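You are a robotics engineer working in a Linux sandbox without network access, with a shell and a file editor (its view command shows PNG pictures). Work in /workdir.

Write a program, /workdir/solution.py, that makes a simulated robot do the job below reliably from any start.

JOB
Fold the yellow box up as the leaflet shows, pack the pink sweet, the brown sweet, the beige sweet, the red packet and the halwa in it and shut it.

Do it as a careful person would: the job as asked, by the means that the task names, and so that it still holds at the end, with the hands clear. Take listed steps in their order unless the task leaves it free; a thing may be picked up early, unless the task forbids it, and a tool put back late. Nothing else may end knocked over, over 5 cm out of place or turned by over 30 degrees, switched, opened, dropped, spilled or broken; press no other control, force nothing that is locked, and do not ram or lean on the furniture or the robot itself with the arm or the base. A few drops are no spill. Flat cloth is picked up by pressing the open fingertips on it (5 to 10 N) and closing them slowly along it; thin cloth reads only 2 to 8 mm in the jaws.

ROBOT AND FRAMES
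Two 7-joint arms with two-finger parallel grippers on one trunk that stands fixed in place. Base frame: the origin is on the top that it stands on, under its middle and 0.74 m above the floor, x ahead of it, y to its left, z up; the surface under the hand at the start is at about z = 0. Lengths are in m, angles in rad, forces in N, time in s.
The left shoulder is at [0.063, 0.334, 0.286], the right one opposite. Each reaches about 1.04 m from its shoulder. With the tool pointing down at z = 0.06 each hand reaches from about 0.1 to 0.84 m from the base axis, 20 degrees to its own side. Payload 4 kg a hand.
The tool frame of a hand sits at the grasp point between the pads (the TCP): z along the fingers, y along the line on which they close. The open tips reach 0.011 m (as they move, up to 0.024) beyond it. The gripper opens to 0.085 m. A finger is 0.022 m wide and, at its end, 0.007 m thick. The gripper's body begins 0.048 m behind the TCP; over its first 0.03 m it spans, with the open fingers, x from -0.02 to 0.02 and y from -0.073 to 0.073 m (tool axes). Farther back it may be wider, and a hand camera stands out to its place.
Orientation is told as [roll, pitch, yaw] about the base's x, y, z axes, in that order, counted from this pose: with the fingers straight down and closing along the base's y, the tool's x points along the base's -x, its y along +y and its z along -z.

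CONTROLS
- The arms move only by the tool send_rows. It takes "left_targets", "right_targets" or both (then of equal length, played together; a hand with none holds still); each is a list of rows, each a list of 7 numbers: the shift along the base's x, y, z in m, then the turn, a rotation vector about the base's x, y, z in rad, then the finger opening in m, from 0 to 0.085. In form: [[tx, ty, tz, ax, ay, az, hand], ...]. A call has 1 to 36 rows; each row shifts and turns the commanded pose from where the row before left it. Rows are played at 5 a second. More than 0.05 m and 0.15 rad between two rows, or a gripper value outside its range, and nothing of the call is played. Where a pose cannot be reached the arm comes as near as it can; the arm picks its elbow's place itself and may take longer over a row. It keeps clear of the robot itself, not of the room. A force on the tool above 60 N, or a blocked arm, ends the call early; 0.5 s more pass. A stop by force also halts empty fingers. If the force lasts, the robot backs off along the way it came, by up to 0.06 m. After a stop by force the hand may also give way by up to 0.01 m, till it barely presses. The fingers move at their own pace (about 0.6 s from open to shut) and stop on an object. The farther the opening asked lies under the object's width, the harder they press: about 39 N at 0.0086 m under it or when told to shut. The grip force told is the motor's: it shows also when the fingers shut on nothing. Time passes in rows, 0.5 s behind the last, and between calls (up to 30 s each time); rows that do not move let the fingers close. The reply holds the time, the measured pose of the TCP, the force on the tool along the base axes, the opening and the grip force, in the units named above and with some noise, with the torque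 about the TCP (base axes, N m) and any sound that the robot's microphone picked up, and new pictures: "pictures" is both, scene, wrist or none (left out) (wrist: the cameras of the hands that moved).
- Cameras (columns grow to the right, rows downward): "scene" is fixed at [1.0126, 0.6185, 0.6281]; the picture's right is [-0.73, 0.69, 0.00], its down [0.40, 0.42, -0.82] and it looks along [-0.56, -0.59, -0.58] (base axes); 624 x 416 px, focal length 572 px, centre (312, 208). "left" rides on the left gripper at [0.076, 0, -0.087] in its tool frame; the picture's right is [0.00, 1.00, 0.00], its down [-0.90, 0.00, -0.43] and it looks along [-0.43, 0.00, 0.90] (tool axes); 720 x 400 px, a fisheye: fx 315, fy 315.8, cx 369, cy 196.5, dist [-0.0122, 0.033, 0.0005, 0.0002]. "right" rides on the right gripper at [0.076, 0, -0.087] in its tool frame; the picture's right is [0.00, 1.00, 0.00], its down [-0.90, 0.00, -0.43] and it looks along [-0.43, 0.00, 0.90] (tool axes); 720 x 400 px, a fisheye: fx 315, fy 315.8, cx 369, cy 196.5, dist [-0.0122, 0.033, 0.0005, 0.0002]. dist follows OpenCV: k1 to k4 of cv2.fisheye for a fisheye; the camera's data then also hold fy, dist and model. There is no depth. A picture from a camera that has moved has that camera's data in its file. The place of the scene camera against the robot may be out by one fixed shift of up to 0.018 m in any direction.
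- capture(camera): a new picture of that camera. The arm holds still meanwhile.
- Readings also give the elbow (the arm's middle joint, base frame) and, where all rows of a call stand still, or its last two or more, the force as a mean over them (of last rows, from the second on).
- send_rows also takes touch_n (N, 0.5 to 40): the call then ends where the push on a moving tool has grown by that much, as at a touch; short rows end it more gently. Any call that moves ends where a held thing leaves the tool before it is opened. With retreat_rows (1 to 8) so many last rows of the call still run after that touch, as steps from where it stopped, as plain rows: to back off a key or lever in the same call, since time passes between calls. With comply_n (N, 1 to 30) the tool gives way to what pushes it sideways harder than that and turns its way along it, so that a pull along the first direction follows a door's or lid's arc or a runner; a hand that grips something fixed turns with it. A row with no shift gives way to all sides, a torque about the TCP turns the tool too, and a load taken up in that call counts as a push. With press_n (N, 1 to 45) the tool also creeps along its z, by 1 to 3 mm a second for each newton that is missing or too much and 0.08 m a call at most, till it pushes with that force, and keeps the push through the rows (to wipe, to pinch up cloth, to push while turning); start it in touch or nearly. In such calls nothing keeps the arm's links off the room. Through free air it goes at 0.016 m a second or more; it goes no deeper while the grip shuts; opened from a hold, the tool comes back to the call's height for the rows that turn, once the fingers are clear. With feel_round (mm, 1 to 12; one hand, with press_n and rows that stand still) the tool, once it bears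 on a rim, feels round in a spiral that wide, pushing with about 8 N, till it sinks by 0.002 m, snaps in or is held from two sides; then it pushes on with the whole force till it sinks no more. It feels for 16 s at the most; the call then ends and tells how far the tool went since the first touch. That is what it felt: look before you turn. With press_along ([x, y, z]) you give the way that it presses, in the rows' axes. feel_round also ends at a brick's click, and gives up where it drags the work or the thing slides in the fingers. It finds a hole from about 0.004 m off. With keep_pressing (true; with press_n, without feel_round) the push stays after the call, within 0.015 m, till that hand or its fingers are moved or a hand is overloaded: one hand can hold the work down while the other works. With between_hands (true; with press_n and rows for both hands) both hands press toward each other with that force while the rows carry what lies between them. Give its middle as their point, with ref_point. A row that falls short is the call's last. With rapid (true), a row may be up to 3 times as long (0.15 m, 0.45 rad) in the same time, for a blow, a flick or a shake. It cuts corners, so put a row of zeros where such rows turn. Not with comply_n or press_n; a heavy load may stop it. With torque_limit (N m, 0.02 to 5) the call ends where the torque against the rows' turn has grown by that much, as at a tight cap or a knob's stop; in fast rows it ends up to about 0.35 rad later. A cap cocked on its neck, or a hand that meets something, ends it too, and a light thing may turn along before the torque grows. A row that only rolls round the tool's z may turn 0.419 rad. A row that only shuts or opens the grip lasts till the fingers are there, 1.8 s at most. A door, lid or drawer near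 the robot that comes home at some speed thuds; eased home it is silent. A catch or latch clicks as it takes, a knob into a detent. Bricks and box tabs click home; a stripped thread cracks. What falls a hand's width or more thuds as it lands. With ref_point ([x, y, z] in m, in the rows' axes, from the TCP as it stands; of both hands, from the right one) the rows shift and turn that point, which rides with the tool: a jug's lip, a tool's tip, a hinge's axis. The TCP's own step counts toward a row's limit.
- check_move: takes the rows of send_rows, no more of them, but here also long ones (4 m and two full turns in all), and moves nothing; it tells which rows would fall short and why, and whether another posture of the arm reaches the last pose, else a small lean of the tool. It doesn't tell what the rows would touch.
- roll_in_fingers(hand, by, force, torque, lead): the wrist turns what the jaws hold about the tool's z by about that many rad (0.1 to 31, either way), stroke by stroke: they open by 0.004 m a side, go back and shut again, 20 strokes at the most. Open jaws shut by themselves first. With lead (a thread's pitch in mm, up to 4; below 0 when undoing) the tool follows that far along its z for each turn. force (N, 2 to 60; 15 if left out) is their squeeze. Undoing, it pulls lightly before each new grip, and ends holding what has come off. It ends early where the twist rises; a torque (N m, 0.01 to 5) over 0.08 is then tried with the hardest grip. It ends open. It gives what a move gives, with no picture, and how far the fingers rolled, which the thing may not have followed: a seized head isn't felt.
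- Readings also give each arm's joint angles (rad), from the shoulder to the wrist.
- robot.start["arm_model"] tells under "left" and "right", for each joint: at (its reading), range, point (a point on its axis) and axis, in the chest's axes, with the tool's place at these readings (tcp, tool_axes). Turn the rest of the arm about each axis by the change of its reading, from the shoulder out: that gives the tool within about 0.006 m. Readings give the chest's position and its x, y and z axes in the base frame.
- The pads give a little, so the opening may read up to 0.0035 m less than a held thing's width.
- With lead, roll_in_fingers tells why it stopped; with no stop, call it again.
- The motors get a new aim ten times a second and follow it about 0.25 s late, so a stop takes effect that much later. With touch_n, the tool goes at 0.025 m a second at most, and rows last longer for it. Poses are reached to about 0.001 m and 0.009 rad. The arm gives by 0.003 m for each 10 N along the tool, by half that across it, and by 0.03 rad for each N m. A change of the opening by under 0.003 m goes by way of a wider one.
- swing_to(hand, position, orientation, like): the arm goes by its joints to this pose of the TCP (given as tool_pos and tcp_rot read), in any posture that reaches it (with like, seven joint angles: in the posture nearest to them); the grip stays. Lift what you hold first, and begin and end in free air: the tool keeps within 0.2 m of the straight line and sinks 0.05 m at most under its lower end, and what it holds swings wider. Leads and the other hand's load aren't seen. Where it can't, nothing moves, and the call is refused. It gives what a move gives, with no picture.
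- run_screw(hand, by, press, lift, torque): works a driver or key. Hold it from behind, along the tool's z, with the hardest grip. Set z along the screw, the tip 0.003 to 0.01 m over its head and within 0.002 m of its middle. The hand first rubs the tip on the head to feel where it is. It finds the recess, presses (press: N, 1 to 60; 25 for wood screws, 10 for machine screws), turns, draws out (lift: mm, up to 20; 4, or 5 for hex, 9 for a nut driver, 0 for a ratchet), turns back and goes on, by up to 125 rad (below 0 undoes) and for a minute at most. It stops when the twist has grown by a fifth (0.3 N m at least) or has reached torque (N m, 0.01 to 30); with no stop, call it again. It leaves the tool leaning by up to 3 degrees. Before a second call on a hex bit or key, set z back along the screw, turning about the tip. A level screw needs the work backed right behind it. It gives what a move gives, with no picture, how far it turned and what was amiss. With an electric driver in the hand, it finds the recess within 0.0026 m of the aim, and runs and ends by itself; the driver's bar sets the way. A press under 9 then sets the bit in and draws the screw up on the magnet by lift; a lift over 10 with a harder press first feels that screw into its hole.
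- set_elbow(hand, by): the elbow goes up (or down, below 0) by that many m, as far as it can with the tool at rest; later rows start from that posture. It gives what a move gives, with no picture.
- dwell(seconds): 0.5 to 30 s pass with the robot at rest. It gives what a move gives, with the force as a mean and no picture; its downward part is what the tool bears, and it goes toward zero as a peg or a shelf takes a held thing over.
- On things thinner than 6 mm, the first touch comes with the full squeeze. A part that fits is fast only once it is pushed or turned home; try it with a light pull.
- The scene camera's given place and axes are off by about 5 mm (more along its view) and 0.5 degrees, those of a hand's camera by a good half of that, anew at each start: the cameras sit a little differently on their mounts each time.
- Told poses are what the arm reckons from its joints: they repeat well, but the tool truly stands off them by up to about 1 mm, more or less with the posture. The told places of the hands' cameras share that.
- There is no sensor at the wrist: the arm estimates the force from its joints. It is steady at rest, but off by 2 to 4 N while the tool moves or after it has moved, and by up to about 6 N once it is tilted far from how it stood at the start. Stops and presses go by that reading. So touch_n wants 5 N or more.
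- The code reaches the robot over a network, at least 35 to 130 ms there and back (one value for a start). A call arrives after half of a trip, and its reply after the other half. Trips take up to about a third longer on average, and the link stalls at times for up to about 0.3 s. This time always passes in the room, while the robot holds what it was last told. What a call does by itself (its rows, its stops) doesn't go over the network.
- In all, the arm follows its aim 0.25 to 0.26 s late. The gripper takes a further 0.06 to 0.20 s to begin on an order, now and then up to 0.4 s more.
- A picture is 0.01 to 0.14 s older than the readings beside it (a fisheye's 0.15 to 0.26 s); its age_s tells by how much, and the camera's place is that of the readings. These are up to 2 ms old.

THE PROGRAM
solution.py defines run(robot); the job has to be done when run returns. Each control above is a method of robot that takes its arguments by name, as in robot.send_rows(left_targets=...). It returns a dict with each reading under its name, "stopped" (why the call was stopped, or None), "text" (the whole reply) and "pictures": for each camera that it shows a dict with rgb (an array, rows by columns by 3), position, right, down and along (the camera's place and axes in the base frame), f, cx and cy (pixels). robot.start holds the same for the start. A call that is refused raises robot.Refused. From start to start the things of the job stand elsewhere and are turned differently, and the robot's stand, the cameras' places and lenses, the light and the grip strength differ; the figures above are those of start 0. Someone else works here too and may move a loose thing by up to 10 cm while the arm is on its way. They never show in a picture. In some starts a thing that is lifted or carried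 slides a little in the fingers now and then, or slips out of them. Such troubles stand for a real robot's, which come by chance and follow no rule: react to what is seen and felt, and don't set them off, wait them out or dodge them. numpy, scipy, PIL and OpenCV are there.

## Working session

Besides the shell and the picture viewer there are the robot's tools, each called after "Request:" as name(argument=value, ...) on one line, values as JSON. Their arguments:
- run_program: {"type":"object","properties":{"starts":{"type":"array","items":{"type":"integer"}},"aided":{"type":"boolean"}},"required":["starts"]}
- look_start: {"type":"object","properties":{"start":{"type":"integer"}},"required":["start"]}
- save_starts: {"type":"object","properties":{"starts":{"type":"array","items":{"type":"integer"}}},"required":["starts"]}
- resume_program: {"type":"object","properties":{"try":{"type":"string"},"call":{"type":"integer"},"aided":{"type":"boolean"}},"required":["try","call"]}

Start 0 reads:
clock: 0.0
left_tool_pos: [0.4746, 0.4105, 0.2827]
left_tcp_rot: [0.002, -0.002, 0.0]
left_force: [0.0, 0.0, 0.0]
left_wrist_torque: [0.0, 0.0, 0.0]
left_grip_width: 0.0852
left_grasp_force: 0.1
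left_joint angles: [0.592, 0.461, 1.182, 1.613, -0.435, 1.36, -2.496]
left_elbow: [0.225, 0.23, 0.6598]
right_tool_pos: [0.3743, 0.0386, 0.2416]
right_tcp_rot: [0.0, 0.0, -0.002]
right_force: [0.0, 0.0, 0.0]
right_wrist_torque: [0.0, 0.0, 0.0]
right_grip_width: 0.0852
right_grasp_force: 0.1
right_joint angles: [0.86, 0.469, -0.002, 1.461, 0.0, 1.213, 2.278]
right_elbow: [0.1882, -0.1891, 0.6612]
chest position: [0.0, 0.0, 0.2859]
chest axes: [[1.0, -0.0002, 0.0], [0.0002, 1.0, 0.0], [0.0, 0.0, 1.0]]
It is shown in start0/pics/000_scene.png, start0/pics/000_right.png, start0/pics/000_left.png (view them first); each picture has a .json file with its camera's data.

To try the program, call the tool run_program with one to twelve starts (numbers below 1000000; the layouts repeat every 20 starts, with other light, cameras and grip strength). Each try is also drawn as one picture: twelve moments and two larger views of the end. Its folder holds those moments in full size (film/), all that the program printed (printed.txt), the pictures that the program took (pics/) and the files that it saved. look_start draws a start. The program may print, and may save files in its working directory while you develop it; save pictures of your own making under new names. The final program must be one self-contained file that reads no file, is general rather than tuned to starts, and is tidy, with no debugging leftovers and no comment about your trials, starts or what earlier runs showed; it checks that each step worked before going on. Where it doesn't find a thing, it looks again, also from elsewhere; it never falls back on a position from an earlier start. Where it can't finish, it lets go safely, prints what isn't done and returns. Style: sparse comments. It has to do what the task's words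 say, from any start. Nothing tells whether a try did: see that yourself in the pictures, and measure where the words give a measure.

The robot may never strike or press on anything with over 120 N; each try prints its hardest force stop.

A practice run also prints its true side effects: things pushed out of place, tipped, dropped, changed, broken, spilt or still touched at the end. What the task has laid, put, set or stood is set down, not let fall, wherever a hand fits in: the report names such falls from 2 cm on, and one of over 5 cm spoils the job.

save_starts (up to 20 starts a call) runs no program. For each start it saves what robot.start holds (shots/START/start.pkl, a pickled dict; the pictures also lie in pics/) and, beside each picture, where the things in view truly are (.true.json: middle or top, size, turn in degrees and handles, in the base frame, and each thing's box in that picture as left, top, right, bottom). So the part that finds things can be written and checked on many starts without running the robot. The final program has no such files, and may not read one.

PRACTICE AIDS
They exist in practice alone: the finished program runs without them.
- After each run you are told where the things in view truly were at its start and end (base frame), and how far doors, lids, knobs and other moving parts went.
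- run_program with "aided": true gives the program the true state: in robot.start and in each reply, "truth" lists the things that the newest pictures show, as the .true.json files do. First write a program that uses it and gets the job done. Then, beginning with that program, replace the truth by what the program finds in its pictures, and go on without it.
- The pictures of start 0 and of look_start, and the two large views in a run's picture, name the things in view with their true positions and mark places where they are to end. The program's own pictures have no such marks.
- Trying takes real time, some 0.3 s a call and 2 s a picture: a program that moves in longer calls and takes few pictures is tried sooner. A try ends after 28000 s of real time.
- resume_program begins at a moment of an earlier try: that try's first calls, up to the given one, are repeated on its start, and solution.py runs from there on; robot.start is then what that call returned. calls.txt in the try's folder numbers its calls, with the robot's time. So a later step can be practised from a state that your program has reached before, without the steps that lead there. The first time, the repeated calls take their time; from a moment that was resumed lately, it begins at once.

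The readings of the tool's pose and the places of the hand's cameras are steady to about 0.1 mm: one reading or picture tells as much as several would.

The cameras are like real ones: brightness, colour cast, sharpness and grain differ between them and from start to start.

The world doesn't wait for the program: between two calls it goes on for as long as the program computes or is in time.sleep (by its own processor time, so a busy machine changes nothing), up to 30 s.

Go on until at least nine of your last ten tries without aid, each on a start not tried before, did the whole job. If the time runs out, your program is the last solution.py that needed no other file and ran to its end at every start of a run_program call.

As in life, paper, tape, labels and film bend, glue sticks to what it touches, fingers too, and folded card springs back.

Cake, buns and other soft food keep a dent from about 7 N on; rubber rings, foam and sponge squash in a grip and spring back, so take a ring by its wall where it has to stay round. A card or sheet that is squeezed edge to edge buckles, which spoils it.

```bash
cd /workdir; ls -laR . | head -50; nproc; free -g; python3 --version
```

```text
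.:
total 16
drwxr-xr-x  4 agent agent 4096 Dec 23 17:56 .
drwxr-xr-x 22 root  root  4096 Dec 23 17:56 ..
drwxr-xr-x  2 agent agent 4096 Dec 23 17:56 pics
drwxr-xr-x  3 agent agent 4096 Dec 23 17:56 start0

./pics:
total 8
drwxr-xr-x 2 agent agent 4096 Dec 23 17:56 .
drwxr-xr-x 4 agent agent 4096 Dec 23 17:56 ..

./start0:
total 12
drwxr-xr-x 3 agent agent 4096 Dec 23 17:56 .
drwxr-xr-x 4 agent agent 4096 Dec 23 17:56 ..
drwxr-xr-x 2 agent agent 4096 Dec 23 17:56 pics

./start0/pics:
total 1320
drwxr-xr-x 2 agent agent   4096 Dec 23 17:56 .
drwxr-xr-x 3 agent agent   4096 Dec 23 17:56 ..
-rw-r--r-- 1 agent agent    270 Jan  1  1970 000_left.json
-rw-r--r-- 1 agent agent 384623 Jan  1  1970 000_left.png
-rw-r--r-- 1 agent agent    270 Jan  1  1970 000_right.json
-rw-r--r-- 1 agent agent 439508 Jan  1  1970 000_right.png
-rw-r--r-- 1 agent agent    197 Jan  1  1970 000_scene.json
-rw-r--r-- 1 agent agent 502729 Jan  1  1970 000_scene.png
2
               total        used        free      shared  buff/cache   available
Mem:               3           0           3           0           0           3
Swap:              0           0           0
Python 3.13.15
```

View /workdir/start0/pics/000_scene.png

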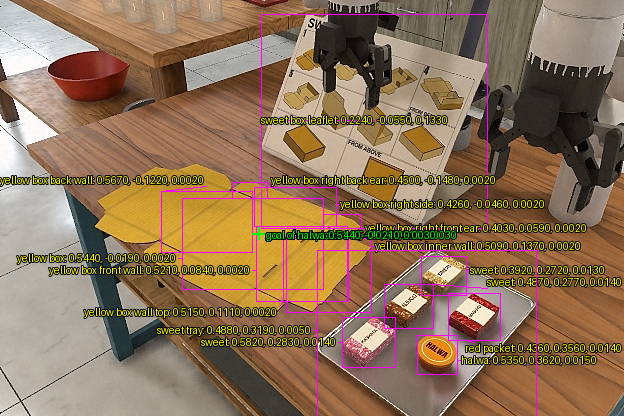

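View /workdir/start0/pics/000_right.png

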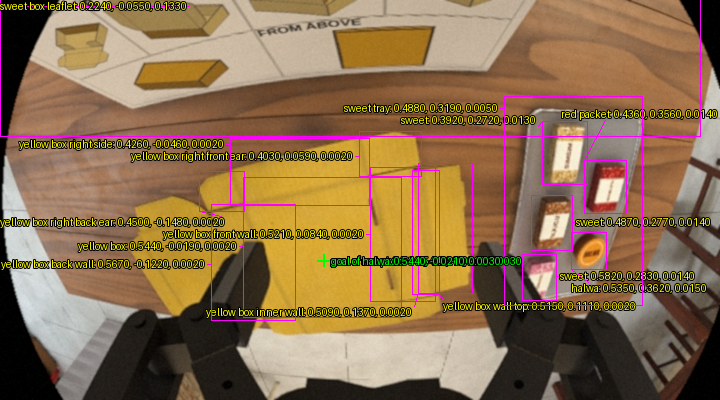

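View /workdir/start0/pics/000_left.png

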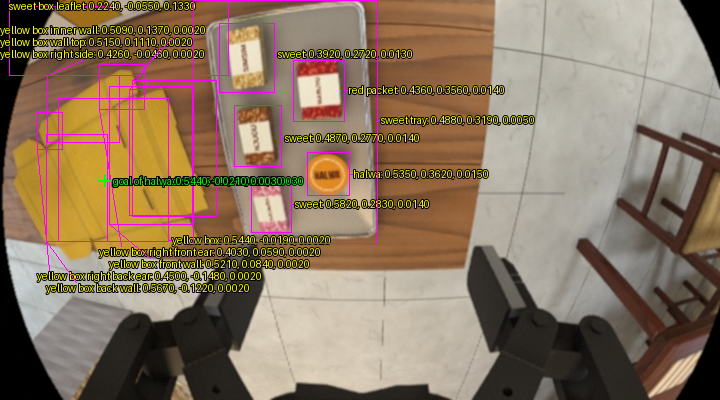

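Request:
save_starts(starts=[0,1,2,3,4,5,6,7,8,9,10,11,12,13,14,15,16,17,18,19])

```text
shots/0: start.pkl, pics/000_scene.true.json, pics/000_right.true.json, pics/000_left.true.json
shots/1: start.pkl, pics/000_scene.true.json, pics/000_right.true.json, pics/000_left.true.json
shots/2: start.pkl, pics/000_scene.true.json, pics/000_right.true.json, pics/000_left.true.json
shots/3: start.pkl, pics/000_scene.true.json, pics/000_right.true.json, pics/000_left.true.json
shots/4: start.pkl, pics/000_scene.true.json, pics/000_right.true.json, pics/000_left.true.json
shots/5: start.pkl, pics/000_scene.true.json, pics/000_right.true.json, pics/000_left.true.json
shots/6: start.pkl, pics/000_scene.true.json, pics/000_right.true.json, pics/000_left.true.json
shots/7: start.pkl, pics/000_scene.true.json, pics/000_right.true.json, pics/000_left.true.json
shots/8: start.pkl, pics/000_scene.true.json, pics/000_right.true.json, pics/000_left.true.json
shots/9: start.pkl, pics/000_scene.true.json, pics/000_right.true.json, pics/000_left.true.json
shots/10: start.pkl, pics/000_scene.true.json, pics/000_right.true.json, pics/000_left.true.json
shots/11: start.pkl, pics/000_scene.true.json, pics/000_right.true.json, pics/000_left.true.json
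shots/12: start.pkl, pics/000_scene.true.json, pics/000_right.true.json, pics/000_left.true.json
shots/13: start.pkl, pics/000_scene.true.json, pics/000_right.true.json, pics/000_left.true.json
shots/14: start.pkl, pics/000_scene.true.json, pics/000_right.true.json, pics/000_left.true.json
shots/15: start.pkl, pics/000_scene.true.json, pics/000_right.true.json, pics/000_left.true.json
shots/16: start.pkl, pics/000_scene.true.json, pics/000_right.true.json, pics/000_left.true.json
shots/17: start.pkl, pics/000_scene.true.json, pics/000_right.true.json, pics/000_left.true.json
shots/18: start.pkl, pics/000_scene.true.json, pics/000_right.true.json, pics/000_left.true.json
shots/19: start.pkl, pics/000_scene.true.json, pics/000_right.true.json, pics/000_left.true.json
```

```bash
cd /workdir; cat start0/pics/*.json; ls -R shots | head -40; pip list 2>/dev/null
```

```text
{"position": [0.398, 0.4099, 0.3692], "right": [-0.0006, 1.0, 0.0021], "down": [0.9018, -0.0002, 0.4322], "along": [0.4322, 0.0022, -0.9018], "f": 315.0, "cx": 369.0, "cy": 196.5, "fy": 315.8, "dist": [-0.0122, 0.033, 0.0005, 0.0002], "model": "fisheye", "age_s": 0.232}{"position": [0.2977, 0.0392, 0.3284], "right": [0.0008, 1.0, 0.0007], "down": [0.9025, -0.0011, 0.4306], "along": [0.4306, 0.0003, -0.9025], "f": 315.0, "cx": 369.0, "cy": 196.5, "fy": 315.8, "dist": [-0.0122, 0.033, 0.0005, 0.0002], "model": "fisheye", "age_s": 0.195}{"position": [1.0126, 0.6185, 0.6281], "right": [-0.7282, 0.6854, 0.0], "down": [0.397, 0.4217, -0.8152], "along": [-0.5587, -0.5936, -0.5792], "f": 571.5, "cx": 312.0, "cy": 208.0, "age_s": 0.021}shots:
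0
1
10
11
12
13
14
15
16
17
18
19
2
3
4
5
6
7
8
9

shots/0:
pics
start.pkl

shots/0/pics:
000_left.json
000_left.png
000_left.true.json
000_right.json
000_right.png
000_right.true.json
000_scene.json
000_scene.png
000_scene.true.json

shots/1:
pics
start.pkl
```

```bash
cd /workdir; cat shots/0/pics/000_scene.true.json; echo; python3 -c "
import pickle
d=pickle.load(open('shots/0/start.pkl','rb'))
for k,v in d.items():
    if k=='pictures':
        for c,p in v.items(): print(c,{a:(b if a!='rgb' else b.shape) for a,b in p.items()})
    else: print(k,repr(v))
"; python3 -c "
import numpy, scipy, cv2, PIL; print(numpy.__version__, scipy.__version__, cv2.__version__, PIL.__version__)
try:
    import matplotlib; print(matplotlib.__version__)
except Exception as e: print(e)
"
```

```text
{"time_s": 0.0, "things": [{"name": "yellow box", "centre": [0.544, -0.019, 0.002], "size": [0.193, 0.163, 0.003], "yaw": -167.0, "tilt": 0, "foot_top_z": [0.0, 0.003], "box": [182, 198, 323, 289]}, {"name": "sweet", "centre": [0.582, 0.283, 0.014], "size": [0.07, 0.04, 0.02], "yaw": -177.0, "tilt": 0, "foot_top_z": [0.004, 0.024], "box": [342, 317, 395, 367]}, {"name": "yellow box inside", "top": [0.544, -0.021, 0.003], "size": [0.166, 0.126], "yaw": -167.0}, {"name": "sweet", "centre": [0.487, 0.277, 0.014], "size": [0.07, 0.04, 0.02], "yaw": -177.0, "tilt": 0, "foot_top_z": [0.004, 0.024], "box": [384, 284, 433, 328]}, {"name": "sweet", "centre": [0.392, 0.272, 0.013], "size": [0.07, 0.04, 0.018], "yaw": -177.0, "tilt": 0, "foot_top_z": [0.004, 0.022], "box": [421, 256, 466, 295]}, {"name": "red packet", "centre": [0.436, 0.356, 0.014], "size": [0.066, 0.046, 0.02], "yaw": -177.0, "tilt": 0, "foot_top_z": [0.004, 0.024], "box": [448, 293, 500, 340]}, {"name": "halwa", "centre": [0.535, 0.362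, 0.015], "size": [0.052, 0.052, 0.021], "yaw": 93.0, "tilt": 0, "foot_top_z": [0.004, 0.025], "box": [417, 335, 457, 374]}, {"name": "sweet box leaflet", "centre": [0.224, -0.055, 0.133], "size": [0.42, 0.193, 0.265], "yaw": 93.0, "tilt": 0, "foot_top_z": [0.0, 0.265], "box": [261, 14, 487, 228]}, {"name": "yellow box right front ear", "centre": [0.403, 0.059, 0.002], "handles": [[0.402, 0.082, 0.002]], "moves": "turns", "axis": [0.98, 0.22, 0.0], "pivot": [0.408, 0.031, 0.002], "now": -0.0, "shut_open": [90.0, 0.0], "box": [323, 214, 361, 237]}, {"name": "yellow box right side", "centre": [0.426, -0.046, 0.002], "moves": "turns", "axis": [-0.22, 0.98, 0.0], "pivot": [0.45, -0.04, 0.002], "now": 0.0, "shut_open": [90.0, 0.0], "box": [254, 187, 336, 226]}, {"name": "yellow box front wall", "centre": [0.521, 0.084, 0.002], "moves": "turns", "axis": [0.98, 0.22, 0.0], "pivot": [0.526, 0.061, 0.002], "now": -0.0, "shut_open": [90.0, 0.0], "box": [256, 226, 347, 301]}, {"name": "yellow box wall top", "centre": [0.515, 0.111, 0.002], "moves": "turns", "axis": [0.98, 0.22, 0.0], "pivot": [0.515, 0.107, 0.002], "now": -0.0, "shut_open": [90.0, 0.0], "box": [283, 236, 348, 301]}, {"name": "yellow box inner wall", "centre": [0.509, 0.137, 0.002], "handles": [[0.505, 0.152, 0.002]], "moves": "turns", "axis": [0.98, 0.22, 0.0], "pivot": [0.514, 0.114, 0.002], "now": 0.0, "shut_open": [90.0, 0.0], "box": [286, 238, 371, 312]}, {"name": "sweet tray", "centre": [0.488, 0.319, 0.005], "size": [0.19, 0.3, 0.009], "yaw": 93.0, "tilt": 0, "foot_top_z": [0.0, 0.009], "box": [317, 250, 536, 416]}, {"name": "yellow box right back ear", "centre": [0.45, -0.148, 0.002], "handles": [[0.458, -0.167, 0.002]], "moves": "turns", "axis": [-0.98, -0.22, 0.0], "pivot": [0.443, -0.122, 0.002], "now": 0.0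, "shut_open": [90.0, 0.0], "box": [232, 182, 267, 198]}, {"name": "yellow box back wall", "centre": [0.567, -0.122, 0.002], "moves": "turns", "axis": [-0.98, -0.22, 0.0], "pivot": [0.562, -0.098, 0.002], "now": -0.0, "shut_open": [90.0, 0.0], "box": [161, 191, 252, 252]}]}
stopped None
text 'clock: 0.0\nleft_tool_pos: [0.4746, 0.4105, 0.2827]\nleft_tcp_rot: [0.002, -0.002, 0.0]\nleft_force: [0.0, 0.0, 0.0]\nleft_wrist_torque: [0.0, 0.0, 0.0]\nleft_grip_width: 0.0852\nleft_grasp_force: 0.1\nleft_joint angles: [0.592, 0.461, 1.182, 1.613, -0.435, 1.36, -2.496]\nleft_elbow: [0.225, 0.23, 0.6598]\nright_tool_pos: [0.3743, 0.0386, 0.2416]\nright_tcp_rot: [0.0, 0.0, -0.002]\nright_force: [0.0, 0.0, 0.0]\nright_wrist_torque: [0.0, 0.0, 0.0]\nright_grip_width: 0.0852\nright_grasp_force: 0.1\nright_joint angles: [0.86, 0.469, -0.002, 1.461, 0.0, 1.213, 2.278]\nright_elbow: [0.1882, -0.1891, 0.6612]\nchest position: [0.0, 0.0, 0.2859]\nchest axes: [[1.0, -0.0002, 0.0], [0.0002, 1.0, 0.0], [0.0, 0.0, 1.0]]'
clock 0.0
left_tool_pos [0.4746, 0.4105, 0.2827]
left_tcp_rot [0.002, -0.002, 0.0]
left_force [0.0, 0.0, 0.0]
left_wrist_torque [0.0, 0.0, 0.0]
left_grip_width 0.0852
left_grasp_force 0.1
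left_joint angles [0.592, 0.461, 1.182, 1.613, -0.435, 1.36, -2.496]
left_elbow [0.225, 0.23, 0.6598]
right_tool_pos [0.3743, 0.0386, 0.2416]
right_tcp_rot [0.0, 0.0, -0.002]
right_force [0.0, 0.0, 0.0]
right_wrist_torque [0.0, 0.0, 0.0]
right_grip_width 0.0852
right_grasp_force 0.1
right_joint angles [0.86, 0.469, -0.002, 1.461, 0.0, 1.213, 2.278]
right_elbow [0.1882, -0.1891, 0.6612]
chest position [0.0, 0.0, 0.2859]
chest axes [[1.0, -0.0002, 0.0], [0.0002, 1.0, 0.0], [0.0, 0.0, 1.0]]
scene {'position': array([1.0126, 0.6185, 0.6281]), 'right': array([-0.7282,  0.6854,  0.    ]), 'down': array([ 0.397 ,  0.4217, -0.8152]), 'along': array([-0.5587, -0.5936, -0.5792]), 'f': 571.5, 'cx': 312.0, 'cy': 208.0, 'age_s': 0.021, 'rgb': (416, 624, 3)}
right {'position': array([0.2977, 0.0392, 0.3284]), 'right': array([8.e-04, 1.e+00, 7.e-04]), 'down': array([ 0.9025, -0.0011,  0.4306]), 'along': array([ 4.306e-01,  3.000e-04, -9.025e-01]), 'f': 315.0, 'cx': 369.0, 'cy': 196.5, 'fy': 315.8, 'dist': array([-0.0122,  0.033 ,  0.0005,  0.0002]), 'model': 'fisheye', 'age_s': 0.195, 'rgb': (400, 720, 3)}
left {'position': array([0.398 , 0.4099, 0.3692]), 'right': array([-6.0e-04,  1.0e+00,  2.1e-03]), 'down': array([ 9.018e-01, -2.000e-04,  4.322e-01]), 'along': array([ 0.4322,  0.0022, -0.9018]), 'f': 315.0, 'cx': 369.0, 'cy': 196.5, 'fy': 315.8, 'dist': array([-0.0122,  0.033 ,  0.0005,  0.0002]), 'model': 'fisheye', 'age_s': 0.232, 'rgb': (400, 720, 3)}
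arm_model {'left': {'at': [0.59149, 0.46147, 1.18176, 1.61321, -0.43494, 1.36031, -2.49669], 'range': [[-3.05433, 3.05433], [-2.19911, 2.19911], [-3.05433, 3.05433], [0.03491, 2.53073], [-3.05433, 3.05433], [-2.04204, 2.04204], [-3.05433, 3.05433]], 'point': [[0.06, 0.33, -0.1283], [0.063, 0.3345, 0.0], [0.1443, 0.2875, 0.1884], [0.2251, 0.2303, 0.3741], [0.391, 0.3481, 0.3284], [0.4739, 0.4103, 0.3066], [0.4744, 0.4103, 0.1391]], 'axis': [[0.0, 0.0, -1.0], [0.5576, 0.8301, 0.0], [0.3696, -0.2483, 0.8954], [-0.4762, 0.7768, 0.412], [0.7815, 0.5887, -0.2067], [-0.6017, 0.7987, -0.0002], [0.002, 0.0013, -1.0]], 'slides': [False, False, False, False, False, False, False], 'tcp': [0.4747, 0.4105, -0.0029], 'tool_axes': [[-1.0, -0.0006, -0.002], [-0.0006, 1.0, 0.0013], [0.002, 0.0013, -1.0]]}, 'right': {'at': [0.86115, 0.46862, -0.00175, 1.45997, 0.00087, 1.21318, 2.278], 'range': [[-3.05433, 3.05433], [-2.19911, 2.19911], [-3.05433, 3.05433], [0.03491, 2.53073], [-3.05433, 3.05433], [-2.04204, 2.04204], [-3.05433, 3.05433]], 'point': [[0.06, -0.33, -0.1283], [0.0641, -0.3335, 0.0], [0.1308, -0.2656, 0.1877], [0.1879, -0.1893, 0.3754], [0.31, -0.0369, 0.3024], [0.3744, 0.0386, 0.2653], [0.3742, 0.0387, 0.0979]], 'axis': [[0.0, 0.0, 1.0], [-0.7586, 0.6516, 0.0], [-0.2943, -0.3427, -0.8922], [-0.7596, 0.6504, 0.0008], [-0.609, -0.7116, 0.3503], [-0.7598, 0.6502, 0.0], [0.0001, 0.0001, 1.0]], 'slides': [False, False, False, False, False, False, False], 'tcp': [0.3742, 0.0387, -0.0442], 'tool_axes': [[-1.0, 0.0007, 0.0001], [0.0007, 1.0, -0.0001], [-0.0001, -0.0001, -1.0]]}}
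2.3.5 1.16.1 4.12.0 12.3.0
No module named 'matplotlib'
```

```bash
cd /workdir; mkdir -p v; python3 -c "
from PIL import Image
im=Image.open('shots/0/pics/000_scene.png'); im.resize((1872,1248),Image.LANCZOS).save('v/a.png')
W=Image.new('RGB',(624*3,416*4))
for i in range(12):
    W.paste(Image.open(f'shots/{i}/pics/000_scene.png'),(624*(i%3),416*(i//3)))
W.save('v/b.png')
"
```

```text
(no output)
```

View /workdir/v/a.png

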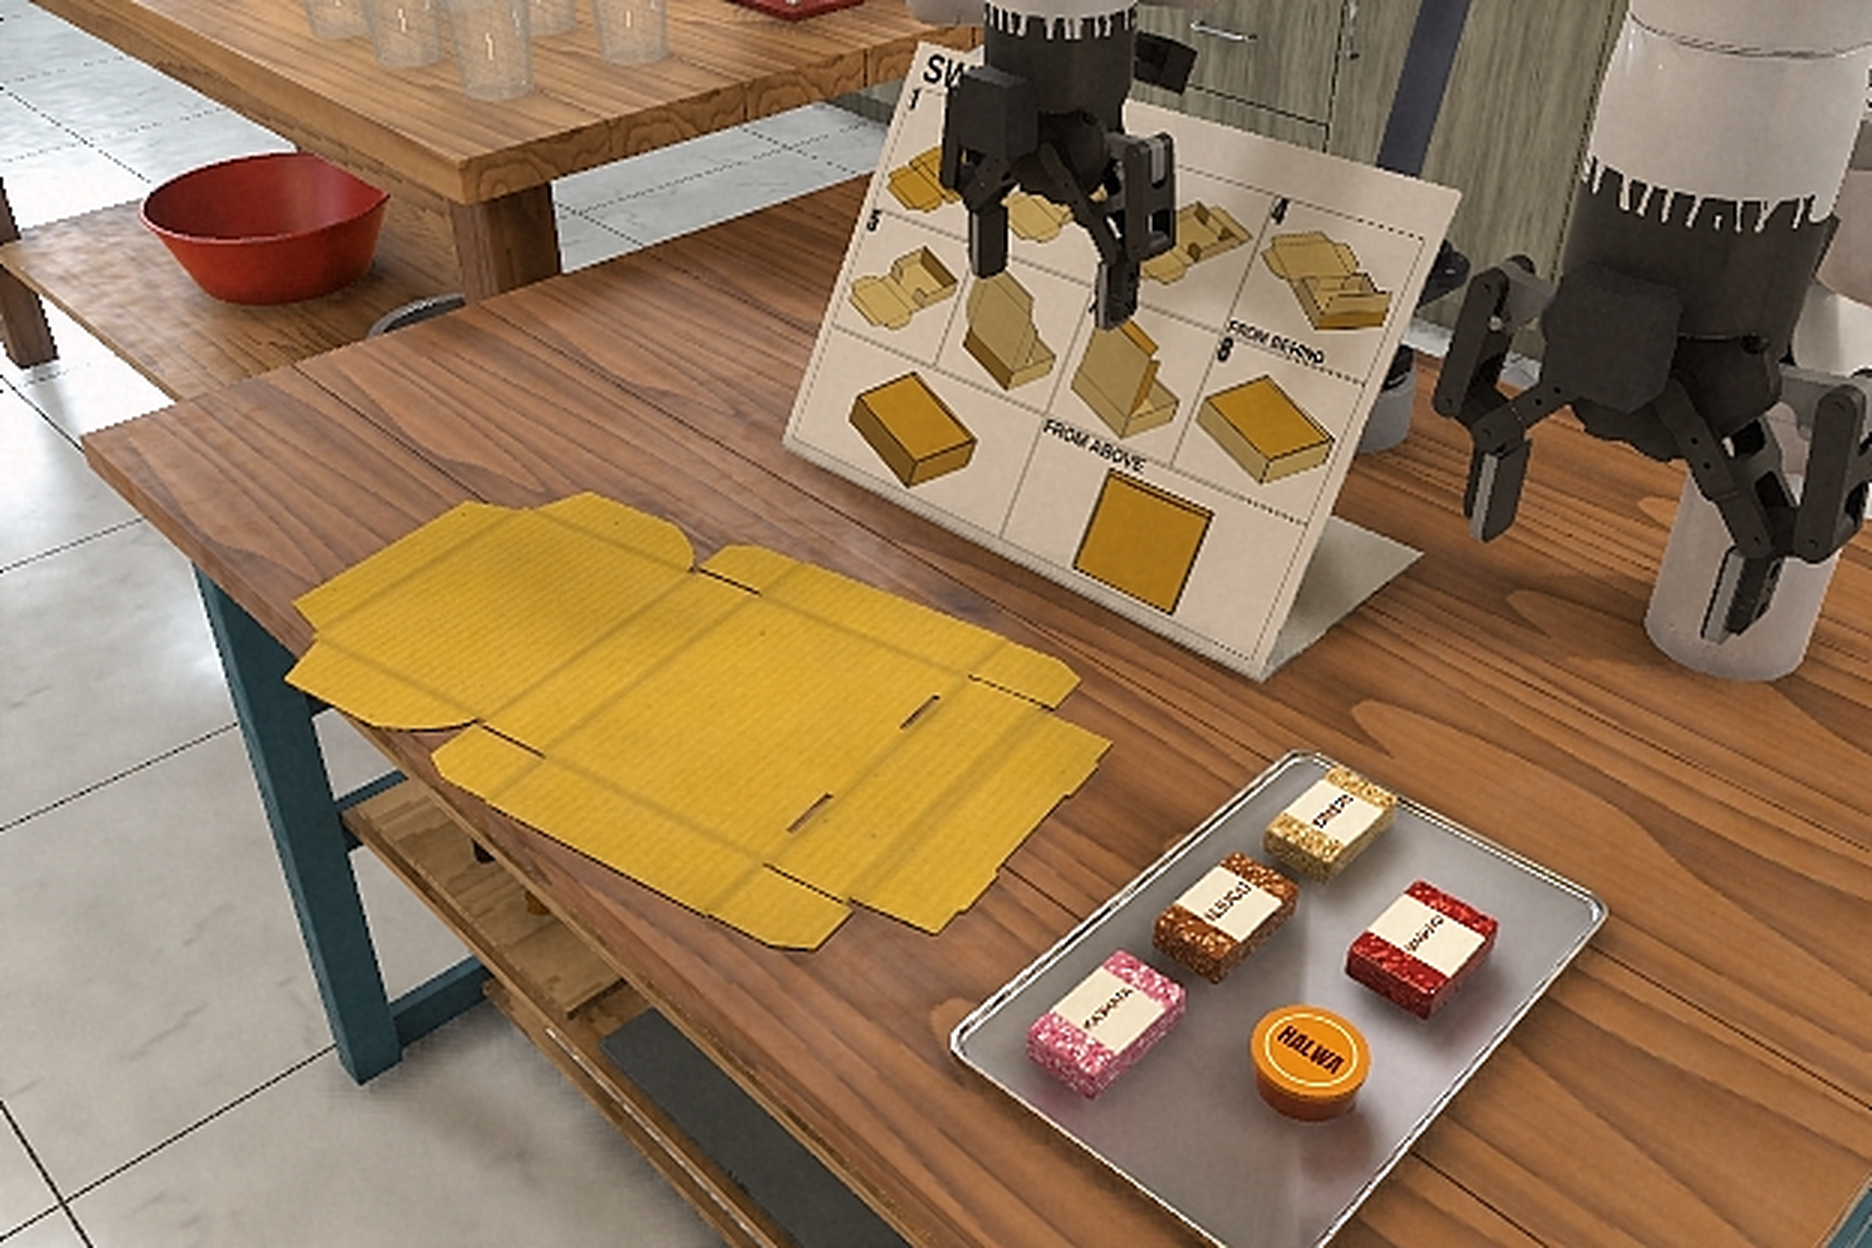

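View /workdir/v/b.png

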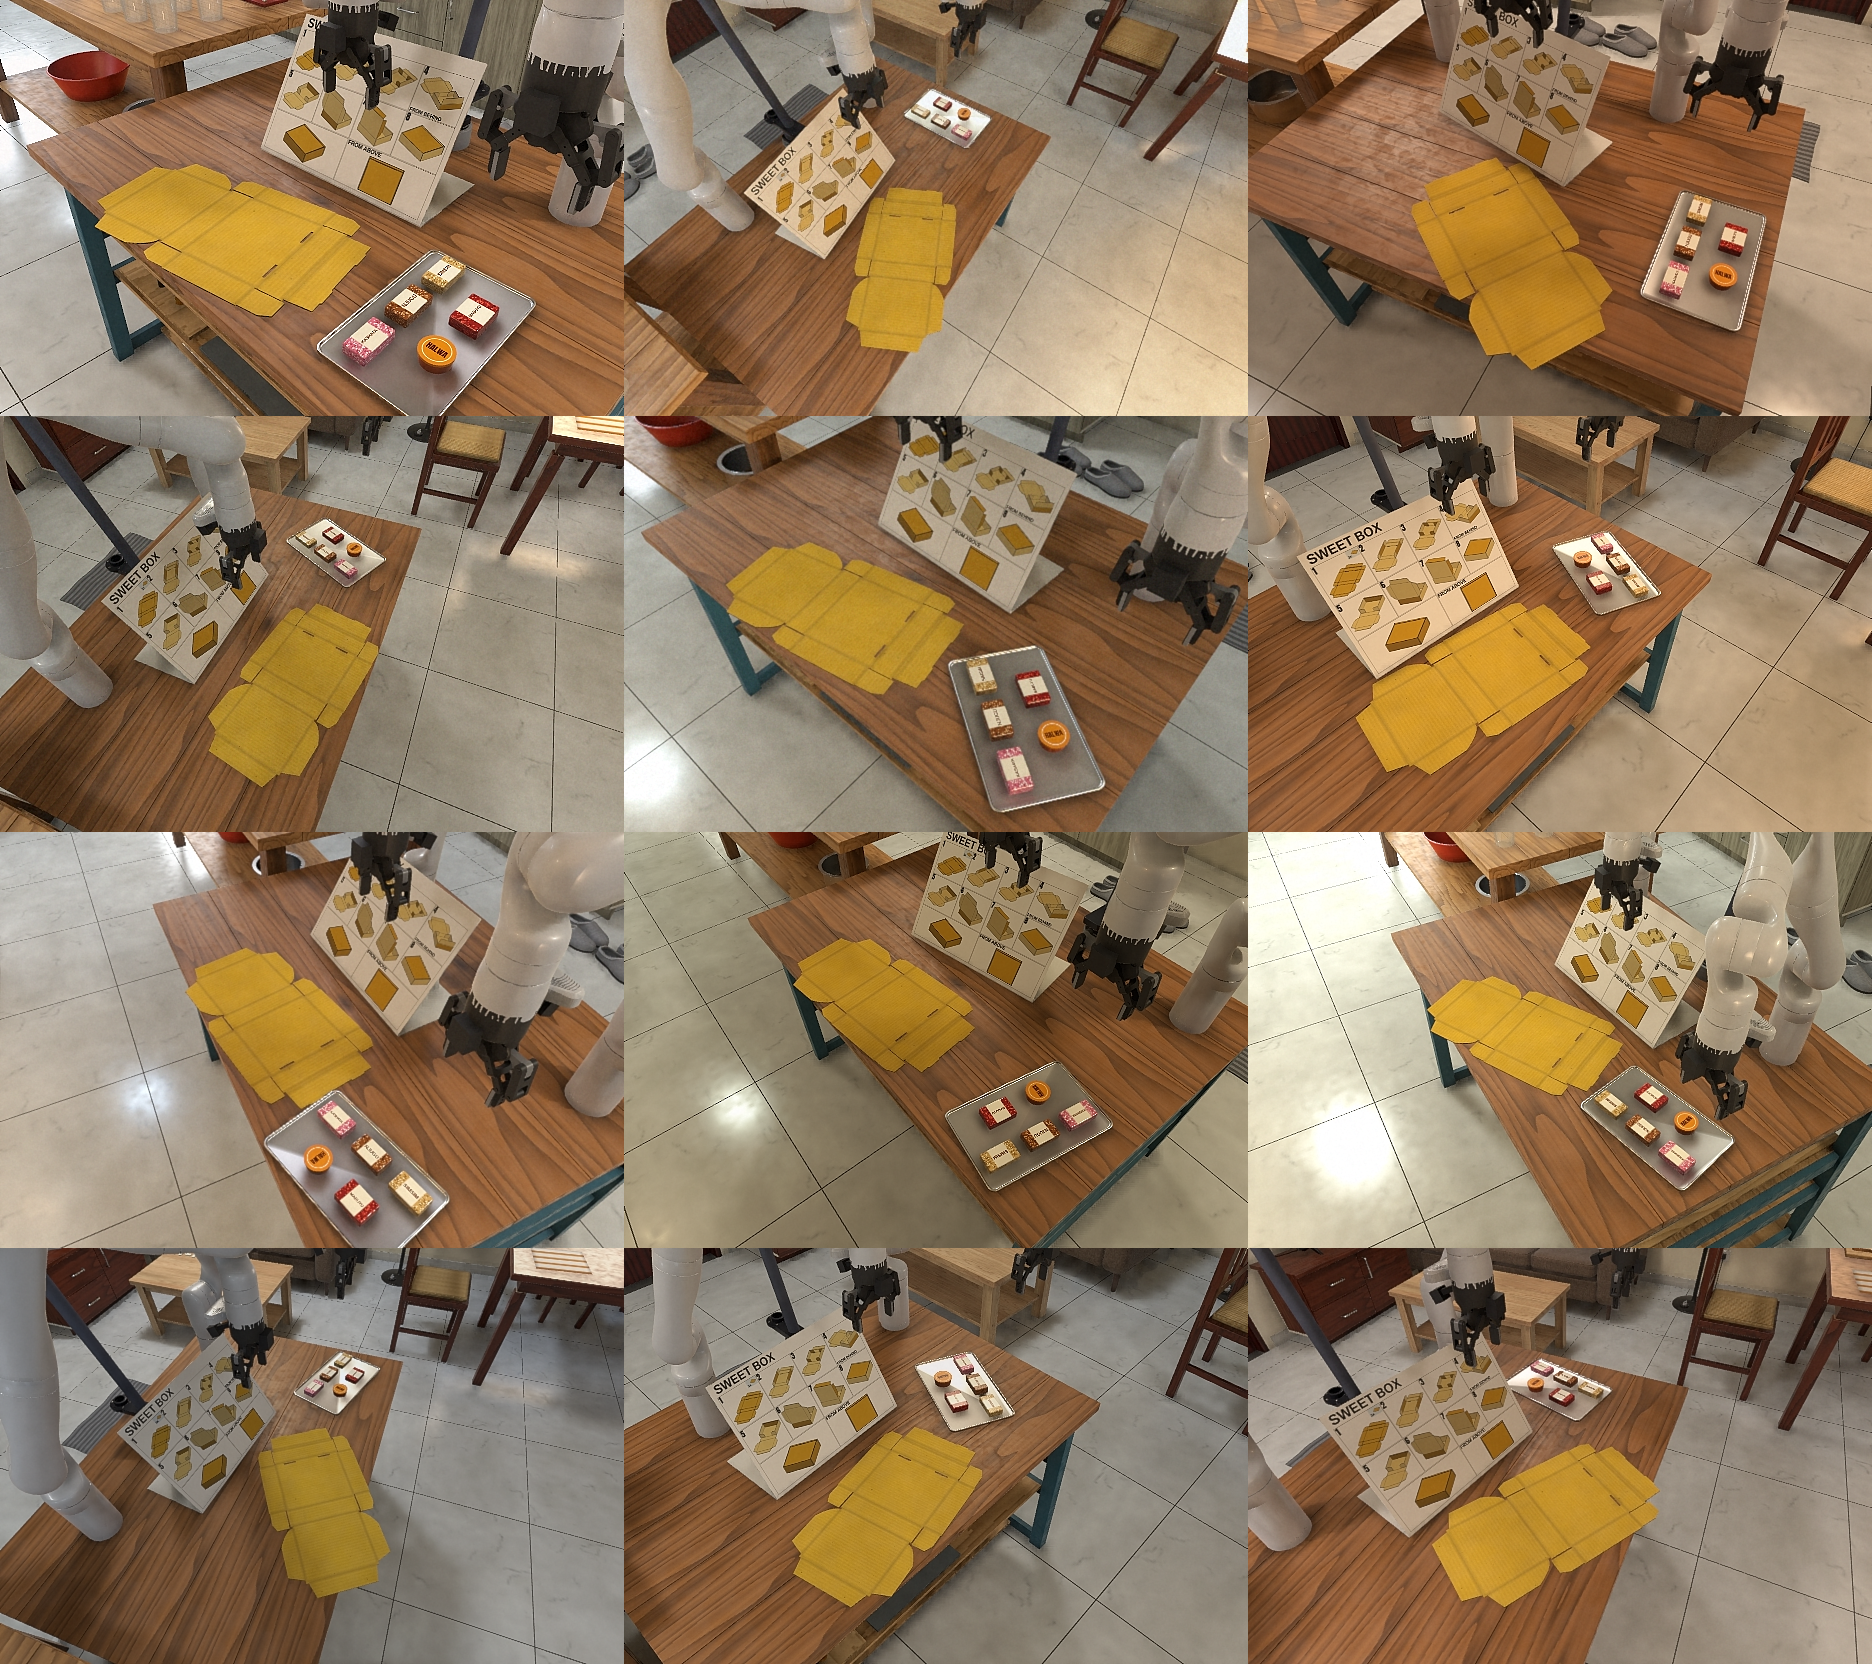

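```bash
cd /workdir; python3 -c "
from PIL import Image
W=Image.new('RGB',(624*3,416*3))
for i in range(12,20):
    W.paste(Image.open(f'shots/{i}/pics/000_scene.png'),(624*((i-12)%3),416*((i-12)//3)))
W.save('v/b.png')
import json,pickle
for i in range(20):
    T={}
    for c in ['scene','left','right']:
        for t in json.load(open(f'shots/{i}/pics/000_{c}.true.json'))['things']:
            T.setdefault(t['name'],t)
    b=T['yellow box'];tr=T['sweet tray'];l=T['sweet box leaflet']
    d=pickle.load(open(f'shots/{i}/start.pkl','rb'))
    print(i,b['centre'],b['size'],b['yaw'],T['yellow box inside']['size'],'tray',tr['centre'][:2],tr['yaw'],'leaf',l['centre'][:2],l['yaw'],'cam',d['pictures']['scene']['position'].round(2), d['left_tool_pos'],d['right_tool_pos'])
    if i==0: print(list(T))
"
```

```text
0 [0.544, -0.019, 0.002] [0.193, 0.163, 0.003] -167.0 [0.166, 0.126] tray [0.488, 0.319] 93.0 leaf [0.224, -0.055] 93.0 cam [1.01 0.62 0.63] [0.4746, 0.4105, 0.2827] [0.3743, 0.0386, 0.2416]
['yellow box', 'sweet', 'yellow box inside', 'red packet', 'halwa', 'sweet box leaflet', 'yellow box right front ear', 'yellow box right side', 'yellow box front wall', 'yellow box wall top', 'yellow box inner wall', 'sweet tray', 'yellow box right back ear', 'yellow box back wall']
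1 [0.553, -0.084, 0.002] [0.193, 0.163, 0.003] -152.0 [0.166, 0.126] tray [0.373, 0.42] 89.0 leaf [0.265, -0.082] 97.0 cam [ 0.87 -0.42  0.97] [0.4009, 0.4646, 0.2885] [0.3753, 0.0298, 0.3374]
2 [0.575, 0.099, 0.002] [0.193, 0.163, 0.003] -36.0 [0.166, 0.126] tray [0.466, 0.532] 90.0 leaf [0.268, 0.014] 75.0 cam [1.12 0.51 0.85] [0.4024, 0.4809, 0.2953] [0.3691, 0.0729, 0.3277]
3 [0.54, -0.046, 0.002] [0.193, 0.163, 0.003] 171.0 [0.166, 0.126] tray [0.453, 0.385] 64.0 leaf [0.196, -0.007] 89.0 cam [ 0.75 -0.51  0.87] [0.4793, 0.6031, 0.2637] [0.3758, -0.0163, 0.2565]
4 [0.536, -0.065, 0.002] [0.193, 0.163, 0.003] -170.0 [0.166, 0.126] tray [0.522, 0.313] 144.0 leaf [0.217, -0.054] 86.0 cam [0.97 0.5  0.8 ] [0.4335, 0.4309, 0.2801] [0.374, -0.0381, 0.3304]
5 [0.546, -0.129, 0.002] [0.193, 0.163, 0.003] 171.0 [0.166, 0.126] tray [0.519, 0.27] -115.0 leaf [0.285, -0.135] 87.0 cam [ 1.05 -0.51  0.85] [0.438, 0.3221, 0.3049] [0.3746, -0.0331, 0.311]
6 [0.54, -0.089, 0.002] [0.193, 0.163, 0.003] -170.0 [0.166, 0.126] tray [0.568, 0.263] 14.0 leaf [0.235, -0.19] 92.0 cam [0.81 0.57 0.8 ] [0.4385, 0.3206, 0.2879] [0.3731, -0.046, 0.322]
7 [0.607, -0.142, 0.002] [0.193, 0.163, 0.003] -172.0 [0.166, 0.126] tray [0.572, 0.284] -100.0 leaf [0.27, -0.172] 101.0 cam [0.98 0.52 0.83] [0.4658, 0.2807, 0.2978] [0.3731, -0.049, 0.3351]
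8 [0.551, 0.004, 0.002] [0.193, 0.163, 0.003] -151.0 [0.166, 0.126] tray [0.456, 0.361] -166.0 leaf [0.259, -0.05] 97.0 cam [1.01 0.91 1.04] [0.4938, 0.4984, 0.2731] [0.3747, 0.0343, 0.3313]
9 [0.543, -0.017, 0.002] [0.193, 0.163, 0.003] -147.0 [0.166, 0.126] tray [0.493, 0.417] -17.0 leaf [0.221, 0.001] 84.0 cam [ 0.72 -0.54  0.87] [0.4805, 0.472, 0.3187] [0.3738, 0.0441, 0.304]
10 [0.576, -0.124, 0.002] [0.193, 0.163, 0.003] -167.0 [0.166, 0.126] tray [0.439, 0.232] -115.0 leaf [0.276, -0.16] 94.0 cam [ 1.22 -0.69  1.05] [0.5318, 0.3636, 0.3221] [0.3764, -0.0143, 0.3262]
11 [0.6, 0.009, 0.002] [0.193, 0.163, 0.003] 149.0 [0.166, 0.126] tray [0.376, 0.389] -103.0 leaf [0.263, -0.007] 78.0 cam [ 0.81 -0.54  0.75] [0.5042, 0.5582, 0.2372] [0.3723, 0.0571, 0.3163]
12 [0.612, 0.002, 0.002] [0.193, 0.163, 0.003] -171.0 [0.166, 0.126] tray [0.464, 0.36] 40.0 leaf [0.25, -0.098] 98.0 cam [0.82 0.77 0.73] [0.457, 0.4691, 0.2428] [0.3743, 0.0406, 0.3305]
13 [0.564, 0.013, 0.002] [0.193, 0.163, 0.003] 152.0 [0.166, 0.126] tray [0.528, 0.312] 91.0 leaf [0.248, -0.042] 75.0 cam [1.15 0.52 0.63] [0.4512, 0.4723, 0.2748] [0.3755, 0.0154, 0.2357]
14 [0.546, 0.046, 0.002] [0.193, 0.163, 0.003] 168.0 [0.166, 0.126] tray [0.453, 0.469] 83.0 leaf [0.196, -0.029] 80.0 cam [ 0.6  -0.45  0.86] [0.3932, 0.5789, 0.3426] [0.3741, 0.0437, 0.2928]
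15 [0.582, -0.095, 0.002] [0.193, 0.163, 0.003] -164.0 [0.166, 0.126] tray [0.503, 0.277] -8.0 leaf [0.275, -0.198] 88.0 cam [1.02 0.46 0.84] [0.4362, 0.3242, 0.3268] [0.4529, -0.0798, 0.3365]
16 [0.567, -0.145, 0.002] [0.193, 0.163, 0.003] -153.0 [0.166, 0.126] tray [0.397, 0.281] 1.0 leaf [0.274, -0.142] 99.0 cam [ 1.02 -0.72  0.66] [0.3996, 0.3683, 0.3196] [0.3667, -0.0842, 0.342]
17 [0.597, -0.001, 0.002] [0.193, 0.163, 0.003] 173.0 [0.166, 0.126] tray [0.533, 0.433] -117.0 leaf [0.263, 0.019] 86.0 cam [ 0.79 -0.52  0.81] [0.455, 0.5995, 0.239] [0.3762, 0.0032, 0.3231]
18 [0.568, -0.037, 0.002] [0.193, 0.163, 0.003] -157.0 [0.166, 0.126] tray [0.444, 0.311] -150.0 leaf [0.284, -0.15] 98.0 cam [ 0.93 -0.64  0.68] [0.4756, 0.4301, 0.3228] [0.3754, -0.0232, 0.3046]
19 [0.608, -0.094, 0.002] [0.193, 0.163, 0.003] 174.0 [0.166, 0.126] tray [0.419, 0.271] -18.0 leaf [0.263, -0.184] 99.0 cam [ 0.95 -0.5   0.86] [0.5369, 0.4149, 0.2685] [0.3762, 0.0152, 0.3327]
```

View /workdir/v/b.png

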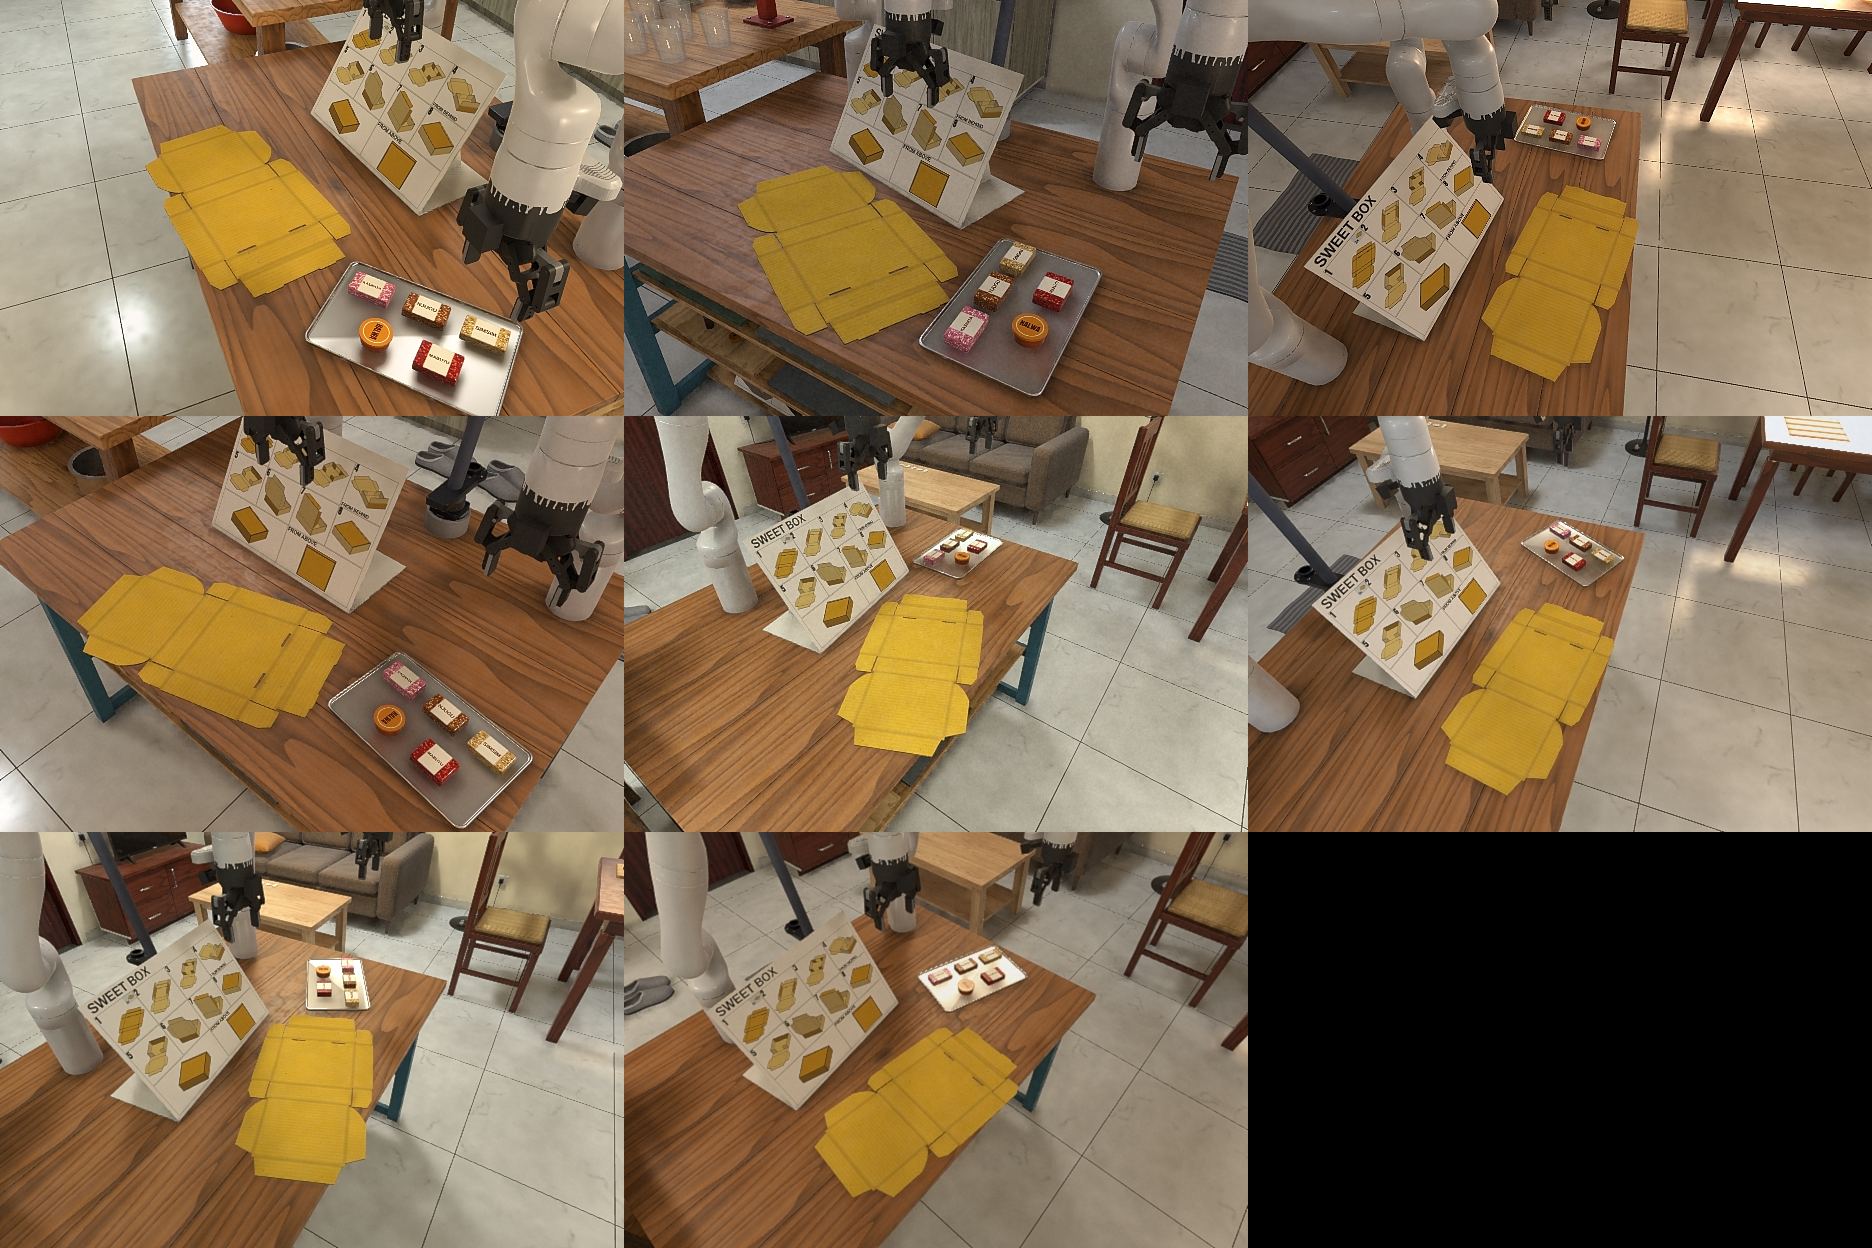

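```bash
cd /workdir; cat > solution.py <<'EOF'
import numpy as np, pickle
from scipy.spatial.transform import Rotation as Rot
R0=np.diag([-1.,1,-1])
def run(robot):
    s=robot.start
    print(s['truth'])
    for pos,rot in [([0.50,-0.05,0.25],[0,0.75,np.pi*0+0]),]:
        pass
    def sw(h,p,r):
        try:
            o=robot.swing_to(hand=h,position=p,orientation=r); print(o['text'])
        except robot.Refused as e: print('refused',e)
    sw('right',[0.56,-0.02,0.22],[0,0.43,0])
    robot.capture(camera='right')
    sw('right',[0.60,-0.15,0.16],[0,0.43,0])
    robot.capture(camera='right')
    sw('right',[0.56,0.06,0.12],[0,0.43,0])
    o=robot.capture(camera='right')
    print(o['truth'])
    sw('right',[0.50,-0.05,0.25],[0,0,1.5])
    sw('right',[0.42,-0.05,0.22],[0,-0.7,3.1])
    o=robot.capture(camera='right')
    sw('right',[0.37,-0.13,0.22],[0,-0.7,3.1])
    o=robot.capture(camera='right')
    sw('right',[0.37,0.03,0.22],[0,-0.7,3.1])
    o=robot.capture(camera='right')
    robot.capture(camera='scene')
EOF
```

```text
(no output)
```

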